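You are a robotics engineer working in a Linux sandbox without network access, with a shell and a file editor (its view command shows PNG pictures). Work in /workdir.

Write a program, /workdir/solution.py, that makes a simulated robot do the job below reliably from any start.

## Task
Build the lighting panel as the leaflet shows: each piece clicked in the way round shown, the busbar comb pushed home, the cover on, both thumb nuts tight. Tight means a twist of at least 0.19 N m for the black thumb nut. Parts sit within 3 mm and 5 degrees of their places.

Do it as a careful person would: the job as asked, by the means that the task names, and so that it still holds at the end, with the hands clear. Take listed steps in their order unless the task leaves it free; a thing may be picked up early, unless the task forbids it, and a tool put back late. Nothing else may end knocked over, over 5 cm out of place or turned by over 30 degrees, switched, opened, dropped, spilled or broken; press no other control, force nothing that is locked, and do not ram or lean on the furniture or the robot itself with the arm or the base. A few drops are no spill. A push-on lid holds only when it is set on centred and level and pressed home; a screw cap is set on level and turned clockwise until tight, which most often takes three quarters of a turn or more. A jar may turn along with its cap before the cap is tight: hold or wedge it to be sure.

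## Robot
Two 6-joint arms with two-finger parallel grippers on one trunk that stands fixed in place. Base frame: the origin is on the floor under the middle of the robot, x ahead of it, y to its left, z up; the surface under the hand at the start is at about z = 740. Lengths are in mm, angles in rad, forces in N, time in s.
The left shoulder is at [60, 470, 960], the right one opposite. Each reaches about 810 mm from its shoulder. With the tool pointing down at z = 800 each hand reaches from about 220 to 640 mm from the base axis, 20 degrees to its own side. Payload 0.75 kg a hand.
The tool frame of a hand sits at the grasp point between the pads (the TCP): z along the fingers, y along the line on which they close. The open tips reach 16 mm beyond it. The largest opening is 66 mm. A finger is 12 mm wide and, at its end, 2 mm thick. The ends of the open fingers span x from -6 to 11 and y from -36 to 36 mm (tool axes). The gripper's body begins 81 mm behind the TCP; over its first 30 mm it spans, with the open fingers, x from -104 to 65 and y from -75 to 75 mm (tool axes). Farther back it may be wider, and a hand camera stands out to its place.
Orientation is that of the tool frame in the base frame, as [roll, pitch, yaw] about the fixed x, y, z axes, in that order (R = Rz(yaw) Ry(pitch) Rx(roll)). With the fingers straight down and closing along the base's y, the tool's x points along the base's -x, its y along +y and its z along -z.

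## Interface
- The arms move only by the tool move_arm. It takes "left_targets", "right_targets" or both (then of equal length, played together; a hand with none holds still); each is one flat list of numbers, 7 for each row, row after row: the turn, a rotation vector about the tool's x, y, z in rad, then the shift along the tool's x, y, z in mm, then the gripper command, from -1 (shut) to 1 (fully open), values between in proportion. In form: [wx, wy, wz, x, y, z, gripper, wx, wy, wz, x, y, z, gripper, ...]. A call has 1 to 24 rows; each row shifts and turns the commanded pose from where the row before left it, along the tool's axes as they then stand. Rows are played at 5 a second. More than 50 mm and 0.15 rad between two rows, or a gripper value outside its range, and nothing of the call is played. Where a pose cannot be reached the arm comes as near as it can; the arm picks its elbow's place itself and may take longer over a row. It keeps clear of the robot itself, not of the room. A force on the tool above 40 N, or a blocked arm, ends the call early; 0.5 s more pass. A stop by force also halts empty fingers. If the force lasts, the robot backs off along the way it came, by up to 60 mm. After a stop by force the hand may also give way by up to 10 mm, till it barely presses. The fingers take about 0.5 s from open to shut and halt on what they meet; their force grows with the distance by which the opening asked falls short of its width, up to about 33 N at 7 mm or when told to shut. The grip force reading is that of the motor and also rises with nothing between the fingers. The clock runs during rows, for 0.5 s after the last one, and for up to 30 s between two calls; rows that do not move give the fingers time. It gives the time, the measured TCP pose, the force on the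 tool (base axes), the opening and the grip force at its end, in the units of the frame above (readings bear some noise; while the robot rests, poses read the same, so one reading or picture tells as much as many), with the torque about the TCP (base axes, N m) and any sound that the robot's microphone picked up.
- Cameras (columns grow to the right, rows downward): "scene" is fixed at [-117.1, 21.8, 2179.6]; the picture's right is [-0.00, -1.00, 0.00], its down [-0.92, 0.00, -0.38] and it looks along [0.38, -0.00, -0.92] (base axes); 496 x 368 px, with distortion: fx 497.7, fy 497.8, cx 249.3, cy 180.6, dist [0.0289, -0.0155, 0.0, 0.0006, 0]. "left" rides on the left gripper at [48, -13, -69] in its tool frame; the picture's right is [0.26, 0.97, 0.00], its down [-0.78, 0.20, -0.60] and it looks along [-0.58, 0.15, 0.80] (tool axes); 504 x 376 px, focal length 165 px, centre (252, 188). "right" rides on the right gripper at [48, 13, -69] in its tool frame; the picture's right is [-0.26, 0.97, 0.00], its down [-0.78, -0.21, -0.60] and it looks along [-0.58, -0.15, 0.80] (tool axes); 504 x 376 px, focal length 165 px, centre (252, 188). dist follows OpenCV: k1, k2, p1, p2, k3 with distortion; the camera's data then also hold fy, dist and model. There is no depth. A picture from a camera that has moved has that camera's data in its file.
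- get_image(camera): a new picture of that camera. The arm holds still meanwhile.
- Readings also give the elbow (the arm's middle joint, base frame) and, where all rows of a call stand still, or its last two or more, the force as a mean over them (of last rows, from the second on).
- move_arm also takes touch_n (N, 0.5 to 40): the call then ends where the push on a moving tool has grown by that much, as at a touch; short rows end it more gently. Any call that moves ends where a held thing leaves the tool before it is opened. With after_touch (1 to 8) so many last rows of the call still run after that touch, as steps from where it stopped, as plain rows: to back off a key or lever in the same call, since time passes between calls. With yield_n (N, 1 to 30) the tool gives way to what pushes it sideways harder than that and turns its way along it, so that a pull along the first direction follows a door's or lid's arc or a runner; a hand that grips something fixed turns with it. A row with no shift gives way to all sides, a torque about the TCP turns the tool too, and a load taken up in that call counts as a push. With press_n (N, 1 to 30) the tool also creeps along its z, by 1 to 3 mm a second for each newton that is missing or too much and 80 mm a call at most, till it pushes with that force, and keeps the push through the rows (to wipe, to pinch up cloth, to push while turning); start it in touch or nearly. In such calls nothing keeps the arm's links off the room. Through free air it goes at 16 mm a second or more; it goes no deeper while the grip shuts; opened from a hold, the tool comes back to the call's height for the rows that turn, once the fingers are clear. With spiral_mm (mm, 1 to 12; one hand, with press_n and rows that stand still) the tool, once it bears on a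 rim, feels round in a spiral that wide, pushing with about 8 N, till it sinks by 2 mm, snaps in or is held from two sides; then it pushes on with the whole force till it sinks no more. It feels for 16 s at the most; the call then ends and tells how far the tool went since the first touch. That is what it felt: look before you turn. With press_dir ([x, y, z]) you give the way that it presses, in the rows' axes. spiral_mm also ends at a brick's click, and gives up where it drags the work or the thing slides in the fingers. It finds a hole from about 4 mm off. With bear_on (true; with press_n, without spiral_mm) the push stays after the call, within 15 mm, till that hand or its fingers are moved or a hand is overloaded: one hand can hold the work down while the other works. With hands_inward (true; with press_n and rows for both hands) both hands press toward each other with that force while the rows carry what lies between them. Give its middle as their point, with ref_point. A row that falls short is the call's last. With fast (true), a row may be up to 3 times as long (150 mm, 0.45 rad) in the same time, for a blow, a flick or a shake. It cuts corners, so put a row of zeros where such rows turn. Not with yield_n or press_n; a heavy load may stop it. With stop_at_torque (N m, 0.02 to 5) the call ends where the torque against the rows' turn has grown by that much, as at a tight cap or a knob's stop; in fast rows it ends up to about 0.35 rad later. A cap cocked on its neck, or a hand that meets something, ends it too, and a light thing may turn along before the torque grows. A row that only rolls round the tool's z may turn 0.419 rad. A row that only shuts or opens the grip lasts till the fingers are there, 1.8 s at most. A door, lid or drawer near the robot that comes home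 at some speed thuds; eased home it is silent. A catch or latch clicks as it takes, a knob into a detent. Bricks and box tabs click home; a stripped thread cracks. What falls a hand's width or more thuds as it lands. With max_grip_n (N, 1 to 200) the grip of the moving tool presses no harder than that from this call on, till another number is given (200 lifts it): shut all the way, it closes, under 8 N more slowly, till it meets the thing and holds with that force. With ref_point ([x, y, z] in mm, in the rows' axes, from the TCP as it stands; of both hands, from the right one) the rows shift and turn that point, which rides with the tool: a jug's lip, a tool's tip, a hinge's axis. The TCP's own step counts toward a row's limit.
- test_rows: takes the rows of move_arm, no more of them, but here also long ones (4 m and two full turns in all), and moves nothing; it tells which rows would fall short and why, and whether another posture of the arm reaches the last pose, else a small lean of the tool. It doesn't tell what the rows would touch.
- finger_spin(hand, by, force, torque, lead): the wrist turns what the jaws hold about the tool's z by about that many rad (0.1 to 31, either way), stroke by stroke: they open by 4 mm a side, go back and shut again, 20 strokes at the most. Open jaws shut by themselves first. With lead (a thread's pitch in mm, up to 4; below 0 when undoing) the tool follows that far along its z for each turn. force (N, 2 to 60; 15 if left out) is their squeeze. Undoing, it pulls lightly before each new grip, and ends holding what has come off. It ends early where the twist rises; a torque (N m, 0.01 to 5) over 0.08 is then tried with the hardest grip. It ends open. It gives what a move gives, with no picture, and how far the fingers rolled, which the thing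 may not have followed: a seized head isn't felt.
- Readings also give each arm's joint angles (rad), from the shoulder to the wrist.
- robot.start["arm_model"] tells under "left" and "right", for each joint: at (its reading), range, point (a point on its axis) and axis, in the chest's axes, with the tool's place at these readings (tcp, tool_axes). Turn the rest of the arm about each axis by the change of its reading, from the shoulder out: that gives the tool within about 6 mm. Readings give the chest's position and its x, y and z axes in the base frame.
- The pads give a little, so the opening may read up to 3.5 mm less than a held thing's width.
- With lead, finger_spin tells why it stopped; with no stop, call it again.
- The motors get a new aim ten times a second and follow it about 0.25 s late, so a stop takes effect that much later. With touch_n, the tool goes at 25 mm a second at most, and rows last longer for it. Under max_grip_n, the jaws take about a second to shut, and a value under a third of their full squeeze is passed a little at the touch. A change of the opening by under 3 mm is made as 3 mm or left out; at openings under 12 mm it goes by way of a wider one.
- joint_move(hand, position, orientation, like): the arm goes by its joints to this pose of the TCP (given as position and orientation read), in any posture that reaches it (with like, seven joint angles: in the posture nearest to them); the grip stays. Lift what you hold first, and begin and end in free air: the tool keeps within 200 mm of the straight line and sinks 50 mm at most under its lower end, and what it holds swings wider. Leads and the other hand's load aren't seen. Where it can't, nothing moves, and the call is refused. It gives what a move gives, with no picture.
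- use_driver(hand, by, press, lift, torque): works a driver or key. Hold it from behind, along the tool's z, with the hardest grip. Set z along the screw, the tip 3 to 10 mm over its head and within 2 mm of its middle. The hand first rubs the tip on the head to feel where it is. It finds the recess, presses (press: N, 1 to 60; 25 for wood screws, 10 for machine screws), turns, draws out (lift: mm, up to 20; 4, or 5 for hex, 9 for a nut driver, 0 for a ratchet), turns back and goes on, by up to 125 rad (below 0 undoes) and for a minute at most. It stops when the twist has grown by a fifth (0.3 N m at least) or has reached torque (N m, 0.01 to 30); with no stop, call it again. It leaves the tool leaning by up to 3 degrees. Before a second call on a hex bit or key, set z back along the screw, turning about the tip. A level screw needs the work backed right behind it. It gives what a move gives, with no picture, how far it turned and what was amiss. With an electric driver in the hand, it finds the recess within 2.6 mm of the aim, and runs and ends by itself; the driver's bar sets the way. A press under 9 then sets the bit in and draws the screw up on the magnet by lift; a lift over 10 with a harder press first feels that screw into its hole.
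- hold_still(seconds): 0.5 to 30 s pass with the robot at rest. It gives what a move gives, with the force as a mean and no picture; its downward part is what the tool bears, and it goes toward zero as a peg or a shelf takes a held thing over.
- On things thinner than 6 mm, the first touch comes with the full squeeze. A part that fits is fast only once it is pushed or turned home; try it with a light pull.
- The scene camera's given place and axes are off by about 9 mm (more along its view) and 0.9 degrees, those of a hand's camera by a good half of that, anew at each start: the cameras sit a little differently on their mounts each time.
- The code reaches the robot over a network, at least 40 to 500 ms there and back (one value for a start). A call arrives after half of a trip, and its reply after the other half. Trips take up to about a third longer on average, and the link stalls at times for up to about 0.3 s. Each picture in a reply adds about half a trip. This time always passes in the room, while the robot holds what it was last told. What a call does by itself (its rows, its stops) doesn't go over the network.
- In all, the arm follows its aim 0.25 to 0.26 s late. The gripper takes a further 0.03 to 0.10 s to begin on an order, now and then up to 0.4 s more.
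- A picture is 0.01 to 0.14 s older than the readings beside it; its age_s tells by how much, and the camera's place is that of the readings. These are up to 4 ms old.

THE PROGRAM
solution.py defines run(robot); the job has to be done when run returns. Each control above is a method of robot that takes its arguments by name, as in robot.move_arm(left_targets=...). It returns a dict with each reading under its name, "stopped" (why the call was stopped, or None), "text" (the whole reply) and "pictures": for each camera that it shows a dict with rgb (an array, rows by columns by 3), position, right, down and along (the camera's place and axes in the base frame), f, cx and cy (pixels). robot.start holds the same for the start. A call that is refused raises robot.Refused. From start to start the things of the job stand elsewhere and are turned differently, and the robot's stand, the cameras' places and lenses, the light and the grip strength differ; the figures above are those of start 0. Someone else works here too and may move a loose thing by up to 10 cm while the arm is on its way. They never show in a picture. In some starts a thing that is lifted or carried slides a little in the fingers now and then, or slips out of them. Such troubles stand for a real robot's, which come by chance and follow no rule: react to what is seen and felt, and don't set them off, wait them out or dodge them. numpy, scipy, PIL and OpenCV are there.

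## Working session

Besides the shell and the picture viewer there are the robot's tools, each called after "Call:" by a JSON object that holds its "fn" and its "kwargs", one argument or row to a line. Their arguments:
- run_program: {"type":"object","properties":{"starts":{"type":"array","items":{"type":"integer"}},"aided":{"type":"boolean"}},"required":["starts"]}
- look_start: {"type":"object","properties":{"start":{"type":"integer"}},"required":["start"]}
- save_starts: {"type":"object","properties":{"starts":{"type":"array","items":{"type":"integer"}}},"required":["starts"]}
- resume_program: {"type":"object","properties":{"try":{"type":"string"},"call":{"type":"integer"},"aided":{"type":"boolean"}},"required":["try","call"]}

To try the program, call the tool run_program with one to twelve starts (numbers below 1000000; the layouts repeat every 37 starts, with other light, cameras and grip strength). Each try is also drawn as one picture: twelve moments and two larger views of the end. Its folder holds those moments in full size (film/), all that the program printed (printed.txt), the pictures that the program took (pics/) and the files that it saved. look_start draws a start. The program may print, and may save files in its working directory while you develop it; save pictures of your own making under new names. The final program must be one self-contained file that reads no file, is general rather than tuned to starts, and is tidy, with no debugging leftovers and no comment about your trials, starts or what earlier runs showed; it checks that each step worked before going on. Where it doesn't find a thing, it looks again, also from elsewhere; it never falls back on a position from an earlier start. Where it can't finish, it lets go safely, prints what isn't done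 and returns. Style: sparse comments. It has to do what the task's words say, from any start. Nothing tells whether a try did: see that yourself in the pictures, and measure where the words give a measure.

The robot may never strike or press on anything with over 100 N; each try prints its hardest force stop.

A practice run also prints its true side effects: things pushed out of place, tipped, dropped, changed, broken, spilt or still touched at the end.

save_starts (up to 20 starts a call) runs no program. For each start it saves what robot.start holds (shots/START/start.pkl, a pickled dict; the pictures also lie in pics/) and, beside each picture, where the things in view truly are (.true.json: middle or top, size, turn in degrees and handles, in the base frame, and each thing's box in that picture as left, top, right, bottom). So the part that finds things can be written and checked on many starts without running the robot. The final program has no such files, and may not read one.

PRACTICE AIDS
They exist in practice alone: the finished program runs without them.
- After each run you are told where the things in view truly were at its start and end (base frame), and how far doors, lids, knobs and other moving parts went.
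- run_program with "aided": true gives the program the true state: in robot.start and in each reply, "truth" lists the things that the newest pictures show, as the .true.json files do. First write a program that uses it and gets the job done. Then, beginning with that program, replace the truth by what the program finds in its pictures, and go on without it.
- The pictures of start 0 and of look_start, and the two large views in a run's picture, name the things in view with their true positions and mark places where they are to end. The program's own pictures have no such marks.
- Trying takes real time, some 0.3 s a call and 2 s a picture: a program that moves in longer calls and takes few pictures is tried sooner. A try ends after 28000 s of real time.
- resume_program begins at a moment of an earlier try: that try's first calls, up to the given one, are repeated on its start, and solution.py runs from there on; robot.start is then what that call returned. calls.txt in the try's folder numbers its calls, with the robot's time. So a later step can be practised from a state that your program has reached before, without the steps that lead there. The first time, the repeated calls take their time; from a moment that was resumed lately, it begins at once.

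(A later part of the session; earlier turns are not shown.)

```bash
cd /workdir && cat src/40_view.py src/45_hand.py
```

```text
# ---------------------------------------------------------------- pictures

TINT = np.array([[1 / 3, 1 / 3, 1 / 3], [0.6, 0, -0.6], [-0.45, 0.9, -0.45]], np.float32)
HUE = np.array([[1 / 3, 1 / 3, 1 / 3], [1, 0, -1], [-0.6, 1, -0.4]], np.float32)


def hues(rgb):
    """Brightness, warmth and greenness on a log scale."""
    return np.log(np.maximum(rgb, 0) + 12) @ HUE.T


class View:
    """A picture without distortion, the pose of its camera and the pixels that the robot hides."""

    def __init__(self, picture, pose, hand=None, angles=None):
        self.pose, self.hand, self.angles, self.f = pose, hand, angles, float(picture['f'])
        self.centre = np.array([picture['cx'] - 0.5, picture['cy'] - 0.5])
        rgb = np.asarray(picture['rgb'])
        if picture.get('dist') is not None:
            K = np.array([[self.f, 0, self.centre[0]], [0, picture.get('fy', self.f), self.centre[1]], [0, 0, 1]])
            K2 = K.copy()
            K2[1, 1] = self.f
            maps = cv2.initUndistortRectifyMap(K, np.array(picture['dist'], float), None, K2, rgb.shape[1::-1], cv2.CV_32FC1)
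            rgb = cv2.remap(rgb, *maps, cv2.INTER_CUBIC, borderMode=cv2.BORDER_REPLICATE)
        self.raw = rgb.astype(np.float32)
        self.size = np.array(rgb.shape[1::-1])
        self.hidden = np.zeros(rgb.shape[:2], np.uint8)
        self.balance(np.ones(3))

    def balance(self, gain):
        self.rgb = self.raw * np.float32(gain)
        self.tint = cv2.GaussianBlur(self.rgb @ TINT.T, (0, 0), 0.6)
        self.hue = hues(cv2.GaussianBlur(self.rgb, (0, 0), 0.5))

    def project(self, pts):
        q = (pts - self.pose[:3, 3]) @ self.pose[:3, :3]
        return q[..., :2] / np.maximum(q[..., 2:], 1.0) * self.f + self.centre, q[..., 2]

    def grain(self, pts):
        """Roughly the size of a pixel at these points, counted coarser for a slanting view."""
        d = pts - self.pose[:3, 3]
        depth = d @ self.pose[:3, 2]
        return np.where(depth > 0, depth / self.f * np.sqrt(np.linalg.norm(d, axis=-1) / np.maximum(-d[..., 2], 20)), np.inf)

    def rays(self, px):
        return np.c_[(px - self.centre) / self.f, np.ones(len(px))] @ self.pose[:3, :3].T

    def on_plane(self, px, z):
        r = self.rays(np.atleast_2d(px))
        return self.pose[:3, 3] + r * ((z - self.pose[2, 3]) / np.minimum(r[:, 2:], -1e-3))

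    def free(self, px, margin=2):
        inside = ((px >= margin) & (px < self.size - 1 - margin)).all(-1)
        i = np.rint(np.clip(px, 0, self.size - 1)).astype(int)
        return inside & (self.hidden[i[..., 1], i[..., 0]] == 0)

    def sample(self, px, image=None):
        px = np.asarray(px, np.float32)
        flat = px.reshape(-1, 2)
        grid = np.resize(flat, (-(-len(flat) // 512) or 1, 512, 2))
        out = cv2.remap(self.rgb if image is None else image, grid, None, cv2.INTER_LINEAR, borderMode=cv2.BORDER_REPLICATE)
        return out.reshape(-1, *out.shape[2:])[:len(flat)].reshape(*px.shape[:-1], *out.shape[2:])


class Edges:
    """Points along the edges that one thing should show in a view, with the step in colour across each."""

    def __init__(self, view, shape, pose, others=(), step=2.5):
        eye, R = view.pose[:3, 3], view.pose[:3, :3]
        lines = apply(pose, shape.segments(apply(inv(pose), eye)))
        a, b = (lines[:, 0] - eye) @ R, (lines[:, 1] - eye) @ R
        lo, hi = np.zeros(len(a)), np.ones(len(a))
        w, h = view.size / 2 / view.f + 0.02
        for plane in ([1, 0, w], [-1, 0, w], [0, 1, h], [0, -1, h]):
            da, db = a @ plane, b @ plane
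            cut = da / np.where(da == db, 1e-9, da - db)
            lo = np.where(da < 0, np.where(db < 0, 2, np.maximum(lo, cut)), lo)
            hi = np.where(db < 0, np.minimum(hi, cut), hi)
        k = np.flatnonzero(hi > lo)
        za, zb = (np.maximum(a[k, 2] + s[k] * (b - a)[k, 2], 1) for s in (lo, hi))
        pa, pb = ((a[k] + s[k, None] * (b - a)[k])[:, :2] / z[:, None] * view.f for s, z in ((lo, za), (hi, zb)))
        length = np.linalg.norm(pb - pa, axis=1)
        count = np.where(length > 0.5, np.maximum(np.rint(length / step), 1), 0).astype(int)
        j = np.repeat(np.arange(len(k)), count)
        s = (np.arange(len(j)) - np.repeat(np.cumsum(count) - count, count) + 0.5) / count[j]
        px = pa[j] + s[:, None] * (pb - pa)[j] + view.centre
        keep = view.free(px)
        j, s, px = j[keep], s[keep], px[keep]
        line = k[j]
        along = lo[line] + (hi - lo)[line] * s * za[j] / (s * za[j] + (1 - s) * zb[j])
        pts = lines[line, 0] + along[:, None] * (lines[line, 1] - lines[line, 0])
        normal = (pb - pa)[j] @ [[0, 1], [-1, 0]] / length[j, None]
        z = (pts - eye) @ R[:, 2]
        things = [(shape, pose), *others]
        seen = np.flatnonzero(cast(things, eye, view.rays(px))[0] > z - 0.4)
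        sides = cast(things, eye, view.rays(np.r_[px[seen] + 1.1 * normal[seen], px[seen] - 1.1 * normal[seen]]))
        plus, minus = sides[1].reshape(2, -1, 3)
        jump = (plus - minus) @ TINT.T
        strong = np.linalg.norm(jump, axis=1) > 14
        i = seen[strong]
        self.view, self.pts, self.px, self.normal = view, pts[i], px[i], normal[i]
        self.even = 1 / np.sqrt(1 + np.bincount(line[i], minlength=1)[line[i]] / 8)
        self.contrast = np.linalg.norm(jump[strong], axis=1)
        self.jump = jump[strong] / self.contrast[:, None]
        self.weight = np.minimum(length[j] / count[j] / 2.5, step / 2.5)[i] * np.minimum(self.contrast / 45, 1)
        self.weight *= np.where(self.pts[:, 2] < TABLE + 1.0, 0.5, 1)
        self.centre = apply(pose, shape.centre)
        m = np.c_[self.normal * view.f, -((self.px - view.centre) * self.normal).sum(1)] / z[i, None] @ R.T
        self.J = np.c_[m, np.cross(self.pts - self.centre, m)]

    def rate(self, d):
        """From slopes of the tint across the edges: their size the expected way, and their likeness (0 to 1)."""
        g = np.einsum('n...c,nc->n...', d, self.jump)
        side = np.sqrt(np.maximum((d * d).sum(-1) - g * g, 0))
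        s = np.maximum(g - 0.5 * side - 1.5, 0)
        return g, s / (s + (3 + 0.1 * self.contrast).reshape(-1, *[1] * (g.ndim - 1)))

    def scan(self, reach):
        """Finds the likely edges within reach (pixels) of each point."""
        offsets = np.arange(-reach - 2, reach + 3.0)
        px = self.px[:, None] + offsets[:, None] * self.normal[:, None]
        t = self.view.sample(px, self.view.tint)
        g, like = self.rate(t[:, 2:] - t[:, :-2])
        mid = g[:, 1:-1]
        peak = (mid >= g[:, :-2]) & (mid > g[:, 2:]) & self.view.free(px[:, 2:-2], 1)
        self.like = like[:, 1:-1] * peak
        best = np.argsort(-self.like, axis=1)[:, :4]
        sub = 0.5 * (g[:, :-2] - g[:, 2:]) / np.minimum(g[:, :-2] - 2 * mid + g[:, 2:], -1e-6)
        self.found = np.take_along_axis(offsets[2:-2] + np.clip(sub, -0.5, 0.5), best, 1)
        self.sure = np.take_along_axis(self.like, best, 1)

    def match(self, twist, scale):
        """Residual and weight of the best candidate of each point after this twist."""
        r = self.found - (self.J @ twist)[:, None]
        w = self.sure * np.exp(-0.5 * (r / scale) ** 2)
        i, k = np.arange(len(r)), w.argmax(1)
        return r[i, k], w[i, k] * self.weight

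    def settle(self, twist, prior, bias, scales):
        """Robust least squares from a first twist; prior is an information matrix about -bias."""
        for scale in scales:
            r, w = self.match(twist, scale)
            w = w * self.even
            H = self.J.T @ (self.J * (w / (2 * scale * scale))[:, None])
            twist = twist + np.linalg.solve(H + prior, self.J.T @ (w * r) / (2 * scale * scale) - prior @ (twist + bias))
        return twist, H


class Fit:
    """The pose that best lays a shape's edges on a picture, from a guess with covariance cov about its centre."""

    def __init__(self, view, shape, pose, cov, others=()):
        cov = cov + spread(0.02, 0.02)
        prior, root = np.linalg.inv(cov), np.linalg.cholesky(cov)
        self.pose, self.twist, self.info, self.share, self.support = pose, np.zeros(6), np.zeros((6, 6)), 0.0, 0.0
        rng = np.random.default_rng(0)
        for stage in range(4):
            e = self.edges = Edges(view, shape, self.pose, others)
            if e.weight.sum() < 3:
                self.share = self.support = 0.0
                return
            sigma = float(np.percentile(np.linalg.norm(e.J @ root, axis=1), 80)) * (1, 0.35, 0, 0)[stage]
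            reach = int(np.clip(3 * sigma + 2, 3, 30))
            e.scan(reach)
            starts = [np.zeros(6)]
            if sigma > 1:
                tries = rng.normal(size=(3000, 6)) @ root.T * (1.15, 0.4)[stage]
                blur = cv2.GaussianBlur(e.like.astype(np.float32), (2 * reach + 1, 1), max(0.8, sigma / 4), borderType=0)
                i = np.arange(0, len(e.J), 1 + len(e.J) // 400)
                at = np.clip(np.rint(e.J[i] @ tries.T).astype(int) + reach, 0, 2 * reach)
                starts += list(tries[np.argsort(-((e.weight * e.even)[i] @ blur[i[:, None], at]))[:12]])
            scales = np.r_[np.geomspace(max(1.2, sigma / 3), 0.8, 5), 0.7, 0.7]
            results = []
            for t in starts:
                t, H = e.settle(t, prior, self.twist, scales)
                results.append((e.match(t, 0.9)[1] @ e.even - 0.2 * (t + self.twist) @ prior @ (t + self.twist), t, H))
            _, t, self.info = max(results, key=lambda r: r[0])
            self.pose = twisted(self.pose, t, e.centre)
            self.twist = gap(pose, self.pose, shape.centre)
            self.support = float(e.match(t, 0.9)[1].sum())
            self.share = self.support / e.weight.sum()
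            if sigma <= 1 and np.abs(e.J @ t).max() < 0.8:
                break
        self.strain = float(self.twist @ prior @ self.twist)


def sweep(view, shape, poses, radius, others=(), keep=3):
    """Slides each pose over the bench within radius; gives the best (score, pose) pairs."""
    results = []
    slopes = None
    for pose in poses:
        e = Edges(view, shape, pose, others, step=3.0)
        if e.weight.sum() < 3:
            continue
        i = np.arange(0, len(e.px), 1 + len(e.px) // 120)
        move = [view.project(e.pts[i] + d)[0] - e.px[i] for d in (X, Y)]
        scale = float(np.sqrt(np.median((move[0] ** 2 + move[1] ** 2).sum(1)) / 2))
        if slopes is None:
            blur = float(np.clip(0.035 * shape.radius * scale, 0.6, 2.5))
            smooth = cv2.GaussianBlur(view.tint, (0, 0), blur)
            slopes = [cv2.Sobel(smooth, -1, a, 1 - a, ksize=1) * (0.6 + 0.5 * blur) * (view.hidden == 0)[..., None] for a in (1, 0)]
        pitch = max(1.4 * blur / scale, radius / 12)
        grid = np.mgrid[-radius:radius + 1e-6:pitch, -radius:radius + 1e-6:pitch].reshape(2, -1).T
        grid = grid[np.linalg.norm(grid, axis=1) <= radius * 1.1]
        px = e.px[i, None] + move[0][:, None] * grid[:, :1] + move[1][:, None] * grid[:, 1:]
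        d = sum(view.sample(px, slopes[a]) * e.normal[i, a, None, None] for a in (0, 1))
        e.jump, e.contrast = e.jump[i], e.contrast[i]
        score = e.weight[i] @ (e.rate(d)[1] * view.free(px)) / (e.weight[i].sum() + 2)
        results.append((float(score.max()), shifted(pose, np.r_[grid[score.argmax()], 0])))
    return sorted(results, key=lambda r: -r[0])[:keep]


# ---------------------------------------------------------------- the hand and its camera
# Finger points are in tool axes, with y counted outward from the jaw.

BLADE = np.array([(8.6, 2.4, 15.4), (7, 0, 15.4), (-0.9, 0, 15.4), (-0.9, 2.4, 15.4), (-26, 7, -54), (21, 31, -52),
                  (-24, 31, -52), (17, 6, -57)])
HEEL = np.array([(x, y, z) for x, z in ((19, -39), (25, -47), (25, -58), (22, -75), (-22, -75), (-22, -60)) for y in (7, 30)])
OUTLINE = np.array([[(15.9, 17.42, -20), (8.57, 2.37, 15.36)], [(-0.85, -0.07, 15.3), (-22.93, 6.08, -45)],
                    [(7.02, 0, 15.36), (-0.85, -0.07, 15.3)]])


def on_finger(pts, width, side):
    return (pts + Y * width / 2) * [1, side, 1]


def finger_points():
    z = np.array([15.4, 12, 8, 4, 0, -5, -10, -16, -23, -30, -38, -46, -55, -65, -75])
    x0, x1, y0, y1 = (np.interp(-z, [-15.4, 20, 45, 60, 81], v) for v in
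                      ([-1.5, -14.5, -23, -26, -22], [8.6, 16, 23, 25, 22], [0, 3.5, 6, 7, 7], [2.6, 17.4, 28, 31, 30]))
    return np.concatenate([np.c_[x0 + a * (x1 - x0), y0 + b * (y1 - y0), z] for a in (0, 0.5, 1) for b in (0, 1)])


FINGER = finger_points()
PALM = Shape([(-25, 20, -75, 75, -100, -81, BLACK), (-104, -58, -23, 23, -136, -97, BLACK), (-60, -15, -23, 23, -145, -100, BLACK),
              (18, 66, -26, 26, -98, -72, BLACK), (-32, 32, -32, 32, -220, -115, BLACK)])
PALM_POINTS = skin(PALM, 16)
TIP = np.array([3.0, 0, 15.4])
BERTH = np.r_[np.tile(np.interp(-FINGER[:, 2], [-15.4, 10, 60], [0, 1.5, 4]), 2), np.full(len(PALM_POINTS), 7.0)]


def hand_points(width):
    return np.vstack([on_finger(FINGER, width, -1), on_finger(FINGER, width, 1), PALM_POINTS])


def hide_fingers(view, mount, width):
    for side, hull in itertools.product(BOTH, (BLADE, HEEL)):
        q = apply(inv(mount), on_finger(hull, width, side))
        px = q[:, :2] / np.maximum(q[:, 2:], 2) * view.f + view.centre
        cv2.fillConvexPoly(view.hidden, cv2.convexHull(np.rint(px).astype(np.int32)), 1)
    view.hidden = cv2.dilate(view.hidden, np.ones((5, 5), np.uint8))


def find_mount(shots, nominal):
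    """The camera's pose in the tool frame, from the fingers' outlines in (picture, opening) pairs."""
    views = [(View(picture, nominal), width) for picture, width in shots]
    for view, _ in views:
        view.grey = cv2.GaussianBlur(view.raw.mean(2), (0, 0), 0.6)

    def drawn(view, width, side, x):
        view.pose = twisted(nominal, x, nominal[:3, 3])
        a, b = np.swapaxes(view.project(on_finger(OUTLINE, width, side))[0], 0, 1)
        way = (b - a) / np.linalg.norm(b - a, axis=1)[:, None]
        normal = way @ [[0, 1], [-1, 0]]
        inside = view.project(on_finger(np.array([3.0, 8, -15]), width, side))[0]
        return a, b, normal * -np.sign(((inside - a) * normal).sum(1))[:, None]

    def measure(x, reach):
        found, offsets = [], np.arange(-reach - 3, reach + 2.1, 0.5)
        for (view, width), side in itertools.product(views, BOTH):
            for k, (a, b, normal) in enumerate(zip(*drawn(view, width, side, x))):
                length = norm(b - a)
                s = np.arange(max(3, length - 90) if k == 0 else 3, length - 2.5, 1.5 if k == 2 else 5)
                if len(s) and (k == 0 or width / 2 - side * view.pose[1, 3] > 9):
                    px = a + s[:, None] * (b - a) / length
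                    grey = view.sample(px[:, None] + offsets[:, None] * normal, view.grey)
                    slope = (grey[:, 6:] - grey[:, 2:-4]) * (grey[:, :-6] < 75)
                    i, j = np.arange(len(s)), np.clip(slope.argmax(1), 1, slope.shape[1] - 2)
                    bend = np.minimum(slope[i, j - 1] - 2 * slope[i, j] + slope[i, j + 1], -1e-3)
                    at = offsets[j + 4] + np.clip(0.25 * (slope[i, j - 1] - slope[i, j + 1]) / bend, -0.5, 0.5)
                    found.append((view, width, side, k, (px + at[:, None] * normal)[(slope[i, j] > 25) & view.free(px, 3)]))
        return found

    def misses(x, found):
        lines = [drawn(view, width, side, x) for view, width, side, _, _ in found]
        return np.concatenate([(px - a[k]) @ normal[k] for (*_, k, px), (a, _, normal) in zip(found, lines)])

    x, prior = np.zeros(6), np.linalg.inv(spread(4, 0.35))
    for reach, scale in ((30, 14), (22, 9), (12, 5), (8, 3), (5, 2), (3, 1), (3, 0.7)):
        found = measure(x, reach)
        for _ in range(4):
            r = misses(x, found)
            J = np.array([(misses(x + d * 1e-4, found) - r) * 1e4 for d in np.eye(6)]).T
            w = 4 / (1 + (r / scale) ** 2) ** 2
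            x = x - np.linalg.solve(J.T @ (J * w[:, None]) + prior, J.T @ (w * r) + prior @ x)
    return twisted(nominal, x, nominal[:3, 3]), int((np.abs(misses(x, found)) < 0.8).sum())


def camera_pose(picture):
    R = np.array([picture['right'], picture['down'], picture['along']], float).T
    return frame(Rotation.from_matrix(R).as_matrix(), picture['position'])


def usual_mount(side):
    R = np.array([[0.2562 * side, 0.9666, 0], [-0.7757, 0.2056 * side, -0.5966], [-0.5767, 0.1529 * side, 0.8025]]).T
    return frame(Rotation.from_matrix(R).as_matrix(), (47.7, -12.65 * side, -69.3))
```

```bash
cd /workdir && cat src/50_arm.py src/60_sight.py
```

```text
# ---------------------------------------------------------------- arms

UPPER, FORE, WRIST, CRANK = 300.0, 300.0, 199.8, 59.55
LOW = np.array([-2.6, -1.6, 0.24, -2.9, 0.13, -2.9])
HIGH = np.array([2.6, 1.215, 2.9, 2.9, 2.13, 2.9])
STIFFNESS = np.array([73, 260, 225, 54, 65, 22]) * 1000


def about_y(a):
    c, s, o = np.cos(a), np.sin(a), np.zeros_like(a)
    return np.stack([c, o, s, o, o + 1, o, -s, o, c], -1).reshape(*np.shape(a), 3, 3)


def about_z(a):
    c, s, o = np.cos(a), np.sin(a), np.zeros_like(a)
    return np.stack([c, -s, o, s, c, o, o, o, o + 1], -1).reshape(*np.shape(a), 3, 3)


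def forward(shoulder, q):
    """Tool poses for rows of joint angles."""
    q = np.moveaxis(np.asarray(q, float), -1, 0)
    upper = about_z(q[0]) @ about_y(q[1])
    fore = upper @ about_y(q[2])
    M = np.zeros((*q.shape[1:], 4, 4))
    M[..., :3, :3] = fore @ about_z(q[3]) @ about_y(q[4]) @ about_z(q[5])
    M[..., :3, 3] = shoulder + upper @ [CRANK, 0, UPPER] + fore[..., 2] * FORE + M[..., :3, 2] * WRIST
    M[..., 3, 3] = 1
    return M


def inverse(shoulder, M):
    """Joint angles for tool poses, elbow up, and the distance from the shoulder to the wrist."""
    w = M[..., :3, 3] - WRIST * M[..., :3, 2] - shoulder
    span, upper, bend = np.linalg.norm(w, axis=-1), np.hypot(CRANK, UPPER), np.arctan2(CRANK, UPPER)
    waist = np.arctan2(w[..., 1], w[..., 0])
    elbow = np.arccos(np.clip((span ** 2 - upper ** 2 - FORE ** 2) / (2 * upper * FORE), -1, 1))
    lean = np.arctan2(np.hypot(w[..., 0], w[..., 1]), w[..., 2]) - np.arctan2(FORE * np.sin(elbow), upper + FORE * np.cos(elbow))
    R = np.swapaxes(about_z(waist) @ about_y(lean + elbow), -1, -2) @ M[..., :3, :3]
    return np.stack([waist, lean - bend, elbow + bend, np.arctan2(R[..., 1, 2], R[..., 0, 2]),
                     np.arccos(np.clip(R[..., 2, 2], -1, 1)), np.arctan2(R[..., 2, 1], -R[..., 2, 0])], -1), span


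def between(A, B, step=8.0, turn=0.05):
    """Poses along the straight way from A to B, without A."""
    t = gap(A, B)
    n = int(max(norm(t[:3]) / step, norm(t[3:]) / turn)) + 1
    return np.array([twisted(A, t * k / n, A[:3, 3]) for k in range(1, n + 1)])


def off_stand(M):
    """Room between the hand and the plate that the arms stand on."""
    balls = np.array([(0, -35, 0, 15), (0, 35, 0, 15), (0, -55, -70, 27), (0, 55, -70, 27), (42, 0, -85, 33),
                      (-80, 0, -117, 34), (0, 0, -190, 42)])
    return ((spanned(M, balls[:, :3])[..., ::2] - [165, 847]).max(-1) - balls[:, 3]).min(-1)


class Trouble(Exception):
    """A step did not work out."""


class Changed(Trouble):
    """Things are not as the plan took them to be."""


class Arm:
    """One arm. Poses and angles are true ones, that is readings plus offset; read and aim are in the motors' terms."""

    def __init__(self, robot, hand, listen):
        self.robot, self.hand, self.listen = robot, hand, listen
        self.side = 1 if hand == 'left' else -1
        self.shoulder = np.array([60.0, 470.0 * self.side, 960.0])
        self.offset, self.root = np.zeros(6), self.shoulder
        self.note(robot.start)
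        self.aim, self.grip, self.adrift = self.commanded(self.read), 1.0, True
        self.learnt, self.known = np.zeros((2, 6)), np.zeros((2, 6), bool)
        self.load = self.hold = self.span = None
        self.home = np.array([-1.6 * self.side, -0.4, 1.8, 0, 1.7, 0])

    def note(self, reply):
        h = self.hand
        if h + '_position' in reply:
            self.told = frame(Rotation.from_euler('xyz', reply[h + '_orientation']).as_matrix(), reply[h + '_position'])
            self.read = inverse(self.shoulder, self.told)[0]
            self.width = reply.get(h + '_width', getattr(self, 'width', 66.0))
            self.force = np.array(reply.get(h + '_ft_force', np.zeros(3)))

    @property
    def q(self):
        return self.read + self.offset

    @property
    def pose(self):
        return self.place(self.q)

    @property
    def away(self):
        return np.abs(self.q - self.home).max() > 0.05

    @property
    def emptied(self):
        return self.load is not None and self.width < 0.6 * self.span - 2

    def place(self, q):
        return forward(self.root, q)

    def solve(self, M):
        return inverse(self.root, M)[0]

    def hide(self, view):
        """Marks the pixels that this arm covers."""
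        q, tool = self.q, self.pose
        elbow = self.root + about_z(q[0]) @ about_y(q[1]) @ [CRANK, 0, UPPER]
        joints = [self.root - Z * 130, self.root, elbow, *apply(tool, [Z * -WRIST, Z * -100, Z * 15])]
        radii = np.array([100, 65, 65, 55, 110, 50])
        s = np.arange(0, 5.01, 0.125)
        balls = np.array([np.interp(s, range(6), c) for c in np.transpose(joints)]).T - view.pose[:3, 3]
        rays = view.rays(np.mgrid[3:view.size[1]:6, 3:view.size[0]:6].reshape(2, -1)[::-1].T)
        along = np.maximum(rays @ balls.T, 0) / np.linalg.norm(rays, axis=1)[:, None]
        covered = ((balls ** 2).sum(1) - along ** 2 < np.interp(s, range(6), radii) ** 2).any(1)
        view.hidden |= cv2.resize(np.uint8(covered).reshape(len(range(3, view.size[1], 6)), -1), view.hidden.shape[::-1])

    def room(self, M):
        """How far the poses lie within the arm's reach and joint ranges, roughly in mm."""
        q, span = inverse(self.root, M)
        q = q - self.offset
        ranges = (np.minimum(q - LOW, HIGH - q) * [100, 300, 300, 100, 100, 100]).min(-1)
        return np.min([ranges, 601 - span, span - 200, off_stand(M)], axis=0)

    def raised(self, q, rise):
        """These joint angles with the wrist lifted, drawn in where the reach ends."""
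        if not rise:
            return q
        M = shifted(self.place(q), Z * rise)
        wrist = M[:3, 3] - WRIST * M[:3, 2] - self.root
        level = min(norm(wrist[:2]), np.sqrt(max(598 ** 2 - wrist[2] ** 2, 0)))
        M[:2, 3] += unit(wrist[:2]) * level - wrist[:2]
        lifted = self.solve(M)
        return np.clip(lifted if np.abs(lifted - q).max() < 1 else np.r_[lifted[:3], q[3:]], LOW + self.offset, HIGH + self.offset)

    def commanded(self, angles):
        return forward(self.shoulder, angles)

    def lead(self, angles, way):
        """By how much the aim must lead joints that travel this way (-1 to 1), for their friction and sag."""
        fore = about_y(angles[1] + angles[2])
        axes = np.array([fore[:, 2], (fore @ about_z(angles[3]))[:, 1]])
        tool = fore @ about_z(angles[3]) @ about_y(angles[4])[:, 2]
        reach = np.sin(angles[1] + 0.2) + fore[0, 2] + 0.5 * tool[0]
        sag = np.r_[0, 0.1 + 0.66 * reach, 0.52, axes @ np.cross(Z, tool) * [0.4, 0.25] - [0, 0.08], 0]
        band = np.array([0.2, 0.2 + 0.28 * reach, 0.34, 0.1, 0.1, 0.24])
        return (band * way - sag) * DEG + self.learnt[0] * (1 - way) / 2 + self.learnt[1] * (1 + way) / 2

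    def learn(self, travel):
        """Notes the lag of joints that have just travelled, or that lag more than was thought possible."""
        lag = inverse(self.shoulder, self.aim)[0] - self.read
        for k, way in enumerate(BOTH):
            news = np.clip(lag - self.lead(self.read, way * np.ones(6)), -0.012, 0.012)
            shown = (travel * way > 0) | (news * way > 0)
            self.learnt[k] += news * shown * np.where(self.known[k], 0.6, 1)
            self.learnt[1 - k] += news * shown * ~self.known.any(0)
            self.known[k] |= shown

    def rows(self, aims):
        rows, A = [], self.aim
        for goal in aims:
            for B in between(A, goal, 48, 0.145):
                step = np.r_[rotvec(A[:3, :3].T @ B[:3, :3]), (B - A)[:3, 3] @ A[:3, :3]]
                rows.append(([*np.where(np.abs(step) < 1e-9, 0, step), self.grip], B))
                A = B
        return rows

    def play(self, aims, rest=3, **options):
        """Plays commanded poses and lets the joints come to rest."""
        rows = self.rows([*aims, *[aims[-1]] * rest])
        for k in range(0, len(rows), 24):
            some, before = rows[k:k + 24], self.aim
            reply = self.robot.move_arm(**{self.hand + '_targets': [float(v) for row, _ in some for v in row]}, **options)
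            self.listen(reply)
            self.aim = some[-1][1]
            why = reply['stopped'] or ('out of reach' if 'out of reach' in reply['text'] else None)
            if why:
                way = np.concatenate([between(A, B, 0.5) for A, B in itertools.pairwise([before] + [B for _, B in some])])
                on_line = way[np.linalg.norm(way[:, :3, 3] - self.told[:3, 3], axis=1).argmin()]
                self.aim, self.adrift = on_line if 'line' in why else self.told, True
                raise Trouble('the %s arm was stopped: %s' % (self.hand, why))
            if self.emptied:
                raise Trouble('the %s slipped out of the fingers' % self.load.kind.name)

    def follow(self, path, pace=1.0, **options):
        """Travels through these joint angles, easing in and out."""
        self.learnt[:], self.known[:] = 0, False
        path = np.vstack([self.q, path]) - self.offset
        path = np.vstack([np.linspace(a, b, 2 + int(np.abs(b - a).max() / 0.02))[:-1] for a, b in itertools.pairwise(path)] + [path[-1]])
        poses = self.commanded(path)
        cost = np.maximum(np.linalg.norm(np.diff(poses[:, :3, 3], axis=0), axis=1) / 36,
                          np.linalg.norm(np.diff(poses[:, :3, :3], axis=0), axis=(1, 2)) / 0.17)
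        along = np.r_[0, np.cumsum(cost + 1e-9)] / pace
        marks = [along[-1]]
        while True:
            step = min(1.0, 0.15 + 0.8 * (along[-1] - marks[-1]), 0.3 + 0.5 * marks[-1])
            if marks[-1] - step < 0.05:
                break
            marks.append(marks[-1] - step)
        stops = np.array([np.interp(marks[::-1], along, joint) for joint in path.T]).T
        way, last, aims = np.zeros(6), self.read, []
        for angles in stops:
            moved = np.abs(angles - last) > 0.1 * DEG
            way, last = np.where(moved, np.sign(angles - last), way), np.where(moved, angles, last)
            aims.append(angles + self.lead(angles, way))
        self.play(self.commanded(aims), **options)
        self.learn(way * (np.abs(path[-1] - path[max(0, len(path) - 8)]) > DEG))

    def nudge(self, goal, point, **options):
        """One plain shift that takes a point of the tool to the goal, allowing for the play of the joints."""
        before, aim = self.read, self.aim
        low, high = self.lead(before, -np.ones(6)), self.lead(before, np.ones(6))
        for _ in range(90):
            angles = inverse(self.shoulder, aim)[0]
            miss = goal - apply(self.place(np.clip(before, angles - high, angles - low) + self.offset), point)
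            if norm(miss) < 0.15:
                break
            aim = shifted(aim, unit(miss) * max(0.2, 0.5 * norm(miss)))
        self.play(between(self.aim, aim, 12), **options)
        self.learn((self.read - before) * (np.abs(self.read - before) > 0.12 * DEG))

    def settle(self, M, point=(0, 0, 0), within=(1.0, 1.0, 1.0), tries=5, **options):
        """Steps until a point that rides with the tool is in place."""
        goal = apply(M, point)
        for _ in range(tries):
            if norm((goal - apply(self.pose, point)) / within) < 1:
                break
            self.nudge(goal, point, **options)

    def bear(self, M, point, forces, **options):
        """Winds the soft joints up so that a point of the tool, held at M, pushes with these forces in turn."""
        q = self.solve(M)
        J = (self.place(q + np.eye(6) * 1e-5) - M) @ np.r_[point, 1] * 1e5
        q = q - self.offset
        torques = np.asarray(forces) @ J[:, :3].T
        way = np.clip(torques / STIFFNESS / (0.1 * DEG), -1, 1)
        self.learnt[:], self.known[:] = 0, False
        self.play(self.commanded([q + self.lead(q, w) + t / STIFFNESS for w, t in zip(way, torques)]), **options)

    def relax(self):
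        """Unwinds the joints where they stand."""
        self.bear(self.pose, TIP, [np.zeros(3)], rest=1)

    def line(self, M, pace=0.5, **options):
        self.follow(self.solve(between(self.pose, M)), pace, **options)

    def push(self, shift, step=10, **options):
        """Shifts the commanded pose as it stands."""
        self.play(between(self.aim, shifted(self.aim, shift), step), **options)

    def jaws(self, width, **options):
        self.grip = float(np.clip(width / 33 - 1, -1, 1))
        self.play([self.aim], **options)

    def anchor(self):
        """Makes the commanded pose a known one again; for free air only."""
        if self.adrift:
            q = self.read
            M = self.commanded(q + self.lead(q, np.zeros(6)))
            like = np.array([q[0], q[1], 0, q[2], q[3], q[4], q[5]]) * [-self.side, 1, 1, 1, -self.side, 1, -self.side]
            self.listen(self.robot.joint_move(hand=self.hand, position=M[:3, 3].tolist(), like=like.tolist(),
                                              orientation=Rotation.from_matrix(M[:3, :3]).as_euler('xyz').tolist()))
            self.aim, self.adrift = M, False


# ---------------------------------------------------------------- calibration

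DOWN = np.diag([-1.0, 1, -1])


def upright(x, y, yaw):
    return frame(rot(Z * yaw), (x, y, TABLE))


def plan_view(view, z=TABLE, cell=3.0):
    """The picture laid flat on the bench: colours, whether each cell is in view, and the cells' places."""
    places = np.moveaxis(np.mgrid[150:950:cell, -850:850:cell], 0, -1)
    px, depth = view.project(np.dstack([places, np.full(places.shape[:2], z)]))
    return view.sample(px), view.free(px) & (depth > 0), places


def white_balance(view):
    """Gains that give the bench its usual colour."""
    rgb, seen, places = plan_view(view, cell=8.0)
    rgb = rgb[seen & (places[..., 0] > 250) & (places[..., 0] < 750) & (np.abs(places[..., 1]) < 600)]
    if len(rgb) < 50:
        return None
    rgb = rgb[rgb.sum(1) > 0.75 * np.percentile(rgb.sum(1), 75)]
    warmth = np.log((rgb[:, 0] + 1) / (rgb[:, 2] + 1))
    return WOOD / np.median(rgb[warmth > np.percentile(warmth, 70) - 0.15], axis=0)


class Survey:
    """Least squares for the offsets of the joints and shoulders and the base's pose, from sightings of the base."""

    SIGMA = np.r_[np.tile(np.r_[np.array([0.8, 0.4, 0.5, 2.5, 2.5, 3]) * DEG, 4, 4, 2], 2), 200, 200, 0.5]

    def __init__(self, arms, mounts):
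        self.arms, self.mounts, self.sightings = arms, mounts, []
        self.start = np.r_[np.zeros(18), 430, 0, -np.pi / 2]
        self.x, self.cov = self.start.copy(), np.diag(self.SIGMA ** 2)

    @property
    def base(self):
        return upright(*self.x[18:])

    def camera(self, hand, angles, x=None):
        x = (self.x if x is None else x)[9 * HANDS.index(hand):]
        return forward(self.arms[hand].shoulder + x[6:9], angles + x[:6]) @ self.mounts[hand]

    def miss(self, hand, angles, seen, x):
        return gap(upright(*x[18:]), self.camera(hand, angles, x) @ seen, BASE.centre)

    def slope(self, *sighting):
        r = self.miss(*sighting, self.x)
        return r, np.array([(self.miss(*sighting, self.x + d) - r) * 1e5 for d in np.eye(len(self.x)) * 1e-5]).T

    def play(self, view):
        """What the model leaves out, as a covariance of the base's apparent pose."""
        A = carry(view.pose[:3, 3], apply(self.base, BASE.centre))
        return A @ spread(1.0, 0.25) @ A.T

    def doubt(self, view):
        _, J = self.slope(view.hand, view.angles, inv(view.pose) @ self.base)
        return J @ self.cov @ J.T + self.play(view)

    def add(self, view, fit):
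        noise = np.linalg.inv(fit.info / 4 + np.linalg.inv(spread(100, 30))) + self.play(view)
        self.sightings.append(((view.hand, view.angles, inv(view.pose) @ fit.pose), np.linalg.inv(noise)))
        for again in range(4):
            H = np.diag(self.SIGMA ** -2)
            g = H @ (self.x - self.start)
            for sighting, W in self.sightings:
                r, J = self.slope(*sighting)
                W = W / (1 + (r @ W @ r / 40 if again > 1 else 0))
                H, g = H + J.T @ W @ J, g + J.T @ W @ r
            self.cov = np.linalg.inv(H)
            self.x = self.x - self.cov @ g
        for k, hand in enumerate(HANDS):
            arm = self.arms[hand]
            arm.offset, arm.root = self.x[9 * k:9 * k + 6], arm.shoulder + self.x[9 * k + 6:9 * k + 9]


def find_base(view):
    """The dark tray on the bench."""
    rgb, seen, places = plan_view(view, TABLE + 10)
    dark = (rgb[..., 0] < 140) & (rgb[..., 0] < 1.15 * rgb[..., 2] + 5) & seen & (places[..., 0] > 260)
    score = 2.2 * cv2.blur(dark.astype(np.float32), (95, 65)) - cv2.blur(dark.astype(np.float32), (125, 95))
    middle = places.reshape(-1, 2)[(score * (places[..., 0] < 700)).argmax()]
    guesses = sweep(view, BASE, [upright(*middle, a * DEG) for a in range(-130, -49, 4)], 40)
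    fits = [Fit(view, BASE, pose, spread((6, 6, 15), (2, 2, 2.5))) for _, pose in guesses]
    return max((f for f in fits if f.share > 0.35 and f.support > 150), key=lambda f: f.support, default=None)


def attitudes(tilts=(0, 15, 30, 45), yaws=12):
    """Tool orientations that point more or less down."""
    leans = [rot(tilt * DEG * np.array([np.cos(a), np.sin(a), 0])) for tilt in tilts for a in np.arange(8 if tilt else 1) * np.pi / 4]
    return np.array([lean @ rot(Z * 2 * np.pi * k / yaws) @ DOWN for lean in leans for k in range(yaws)])


def viewpoints(mount, target, distance, Rs, rise=0.5):
    """Tool poses from which the camera shows the target clear of the fingers."""
    M = np.tile(np.eye(4), (len(Rs), 1, 1))
    M[:, :3, :3] = Rs
    M[:, :3, 3] = target - Rs @ apply(mount, distance * unit([0, -rise, 1]))
    return M
```

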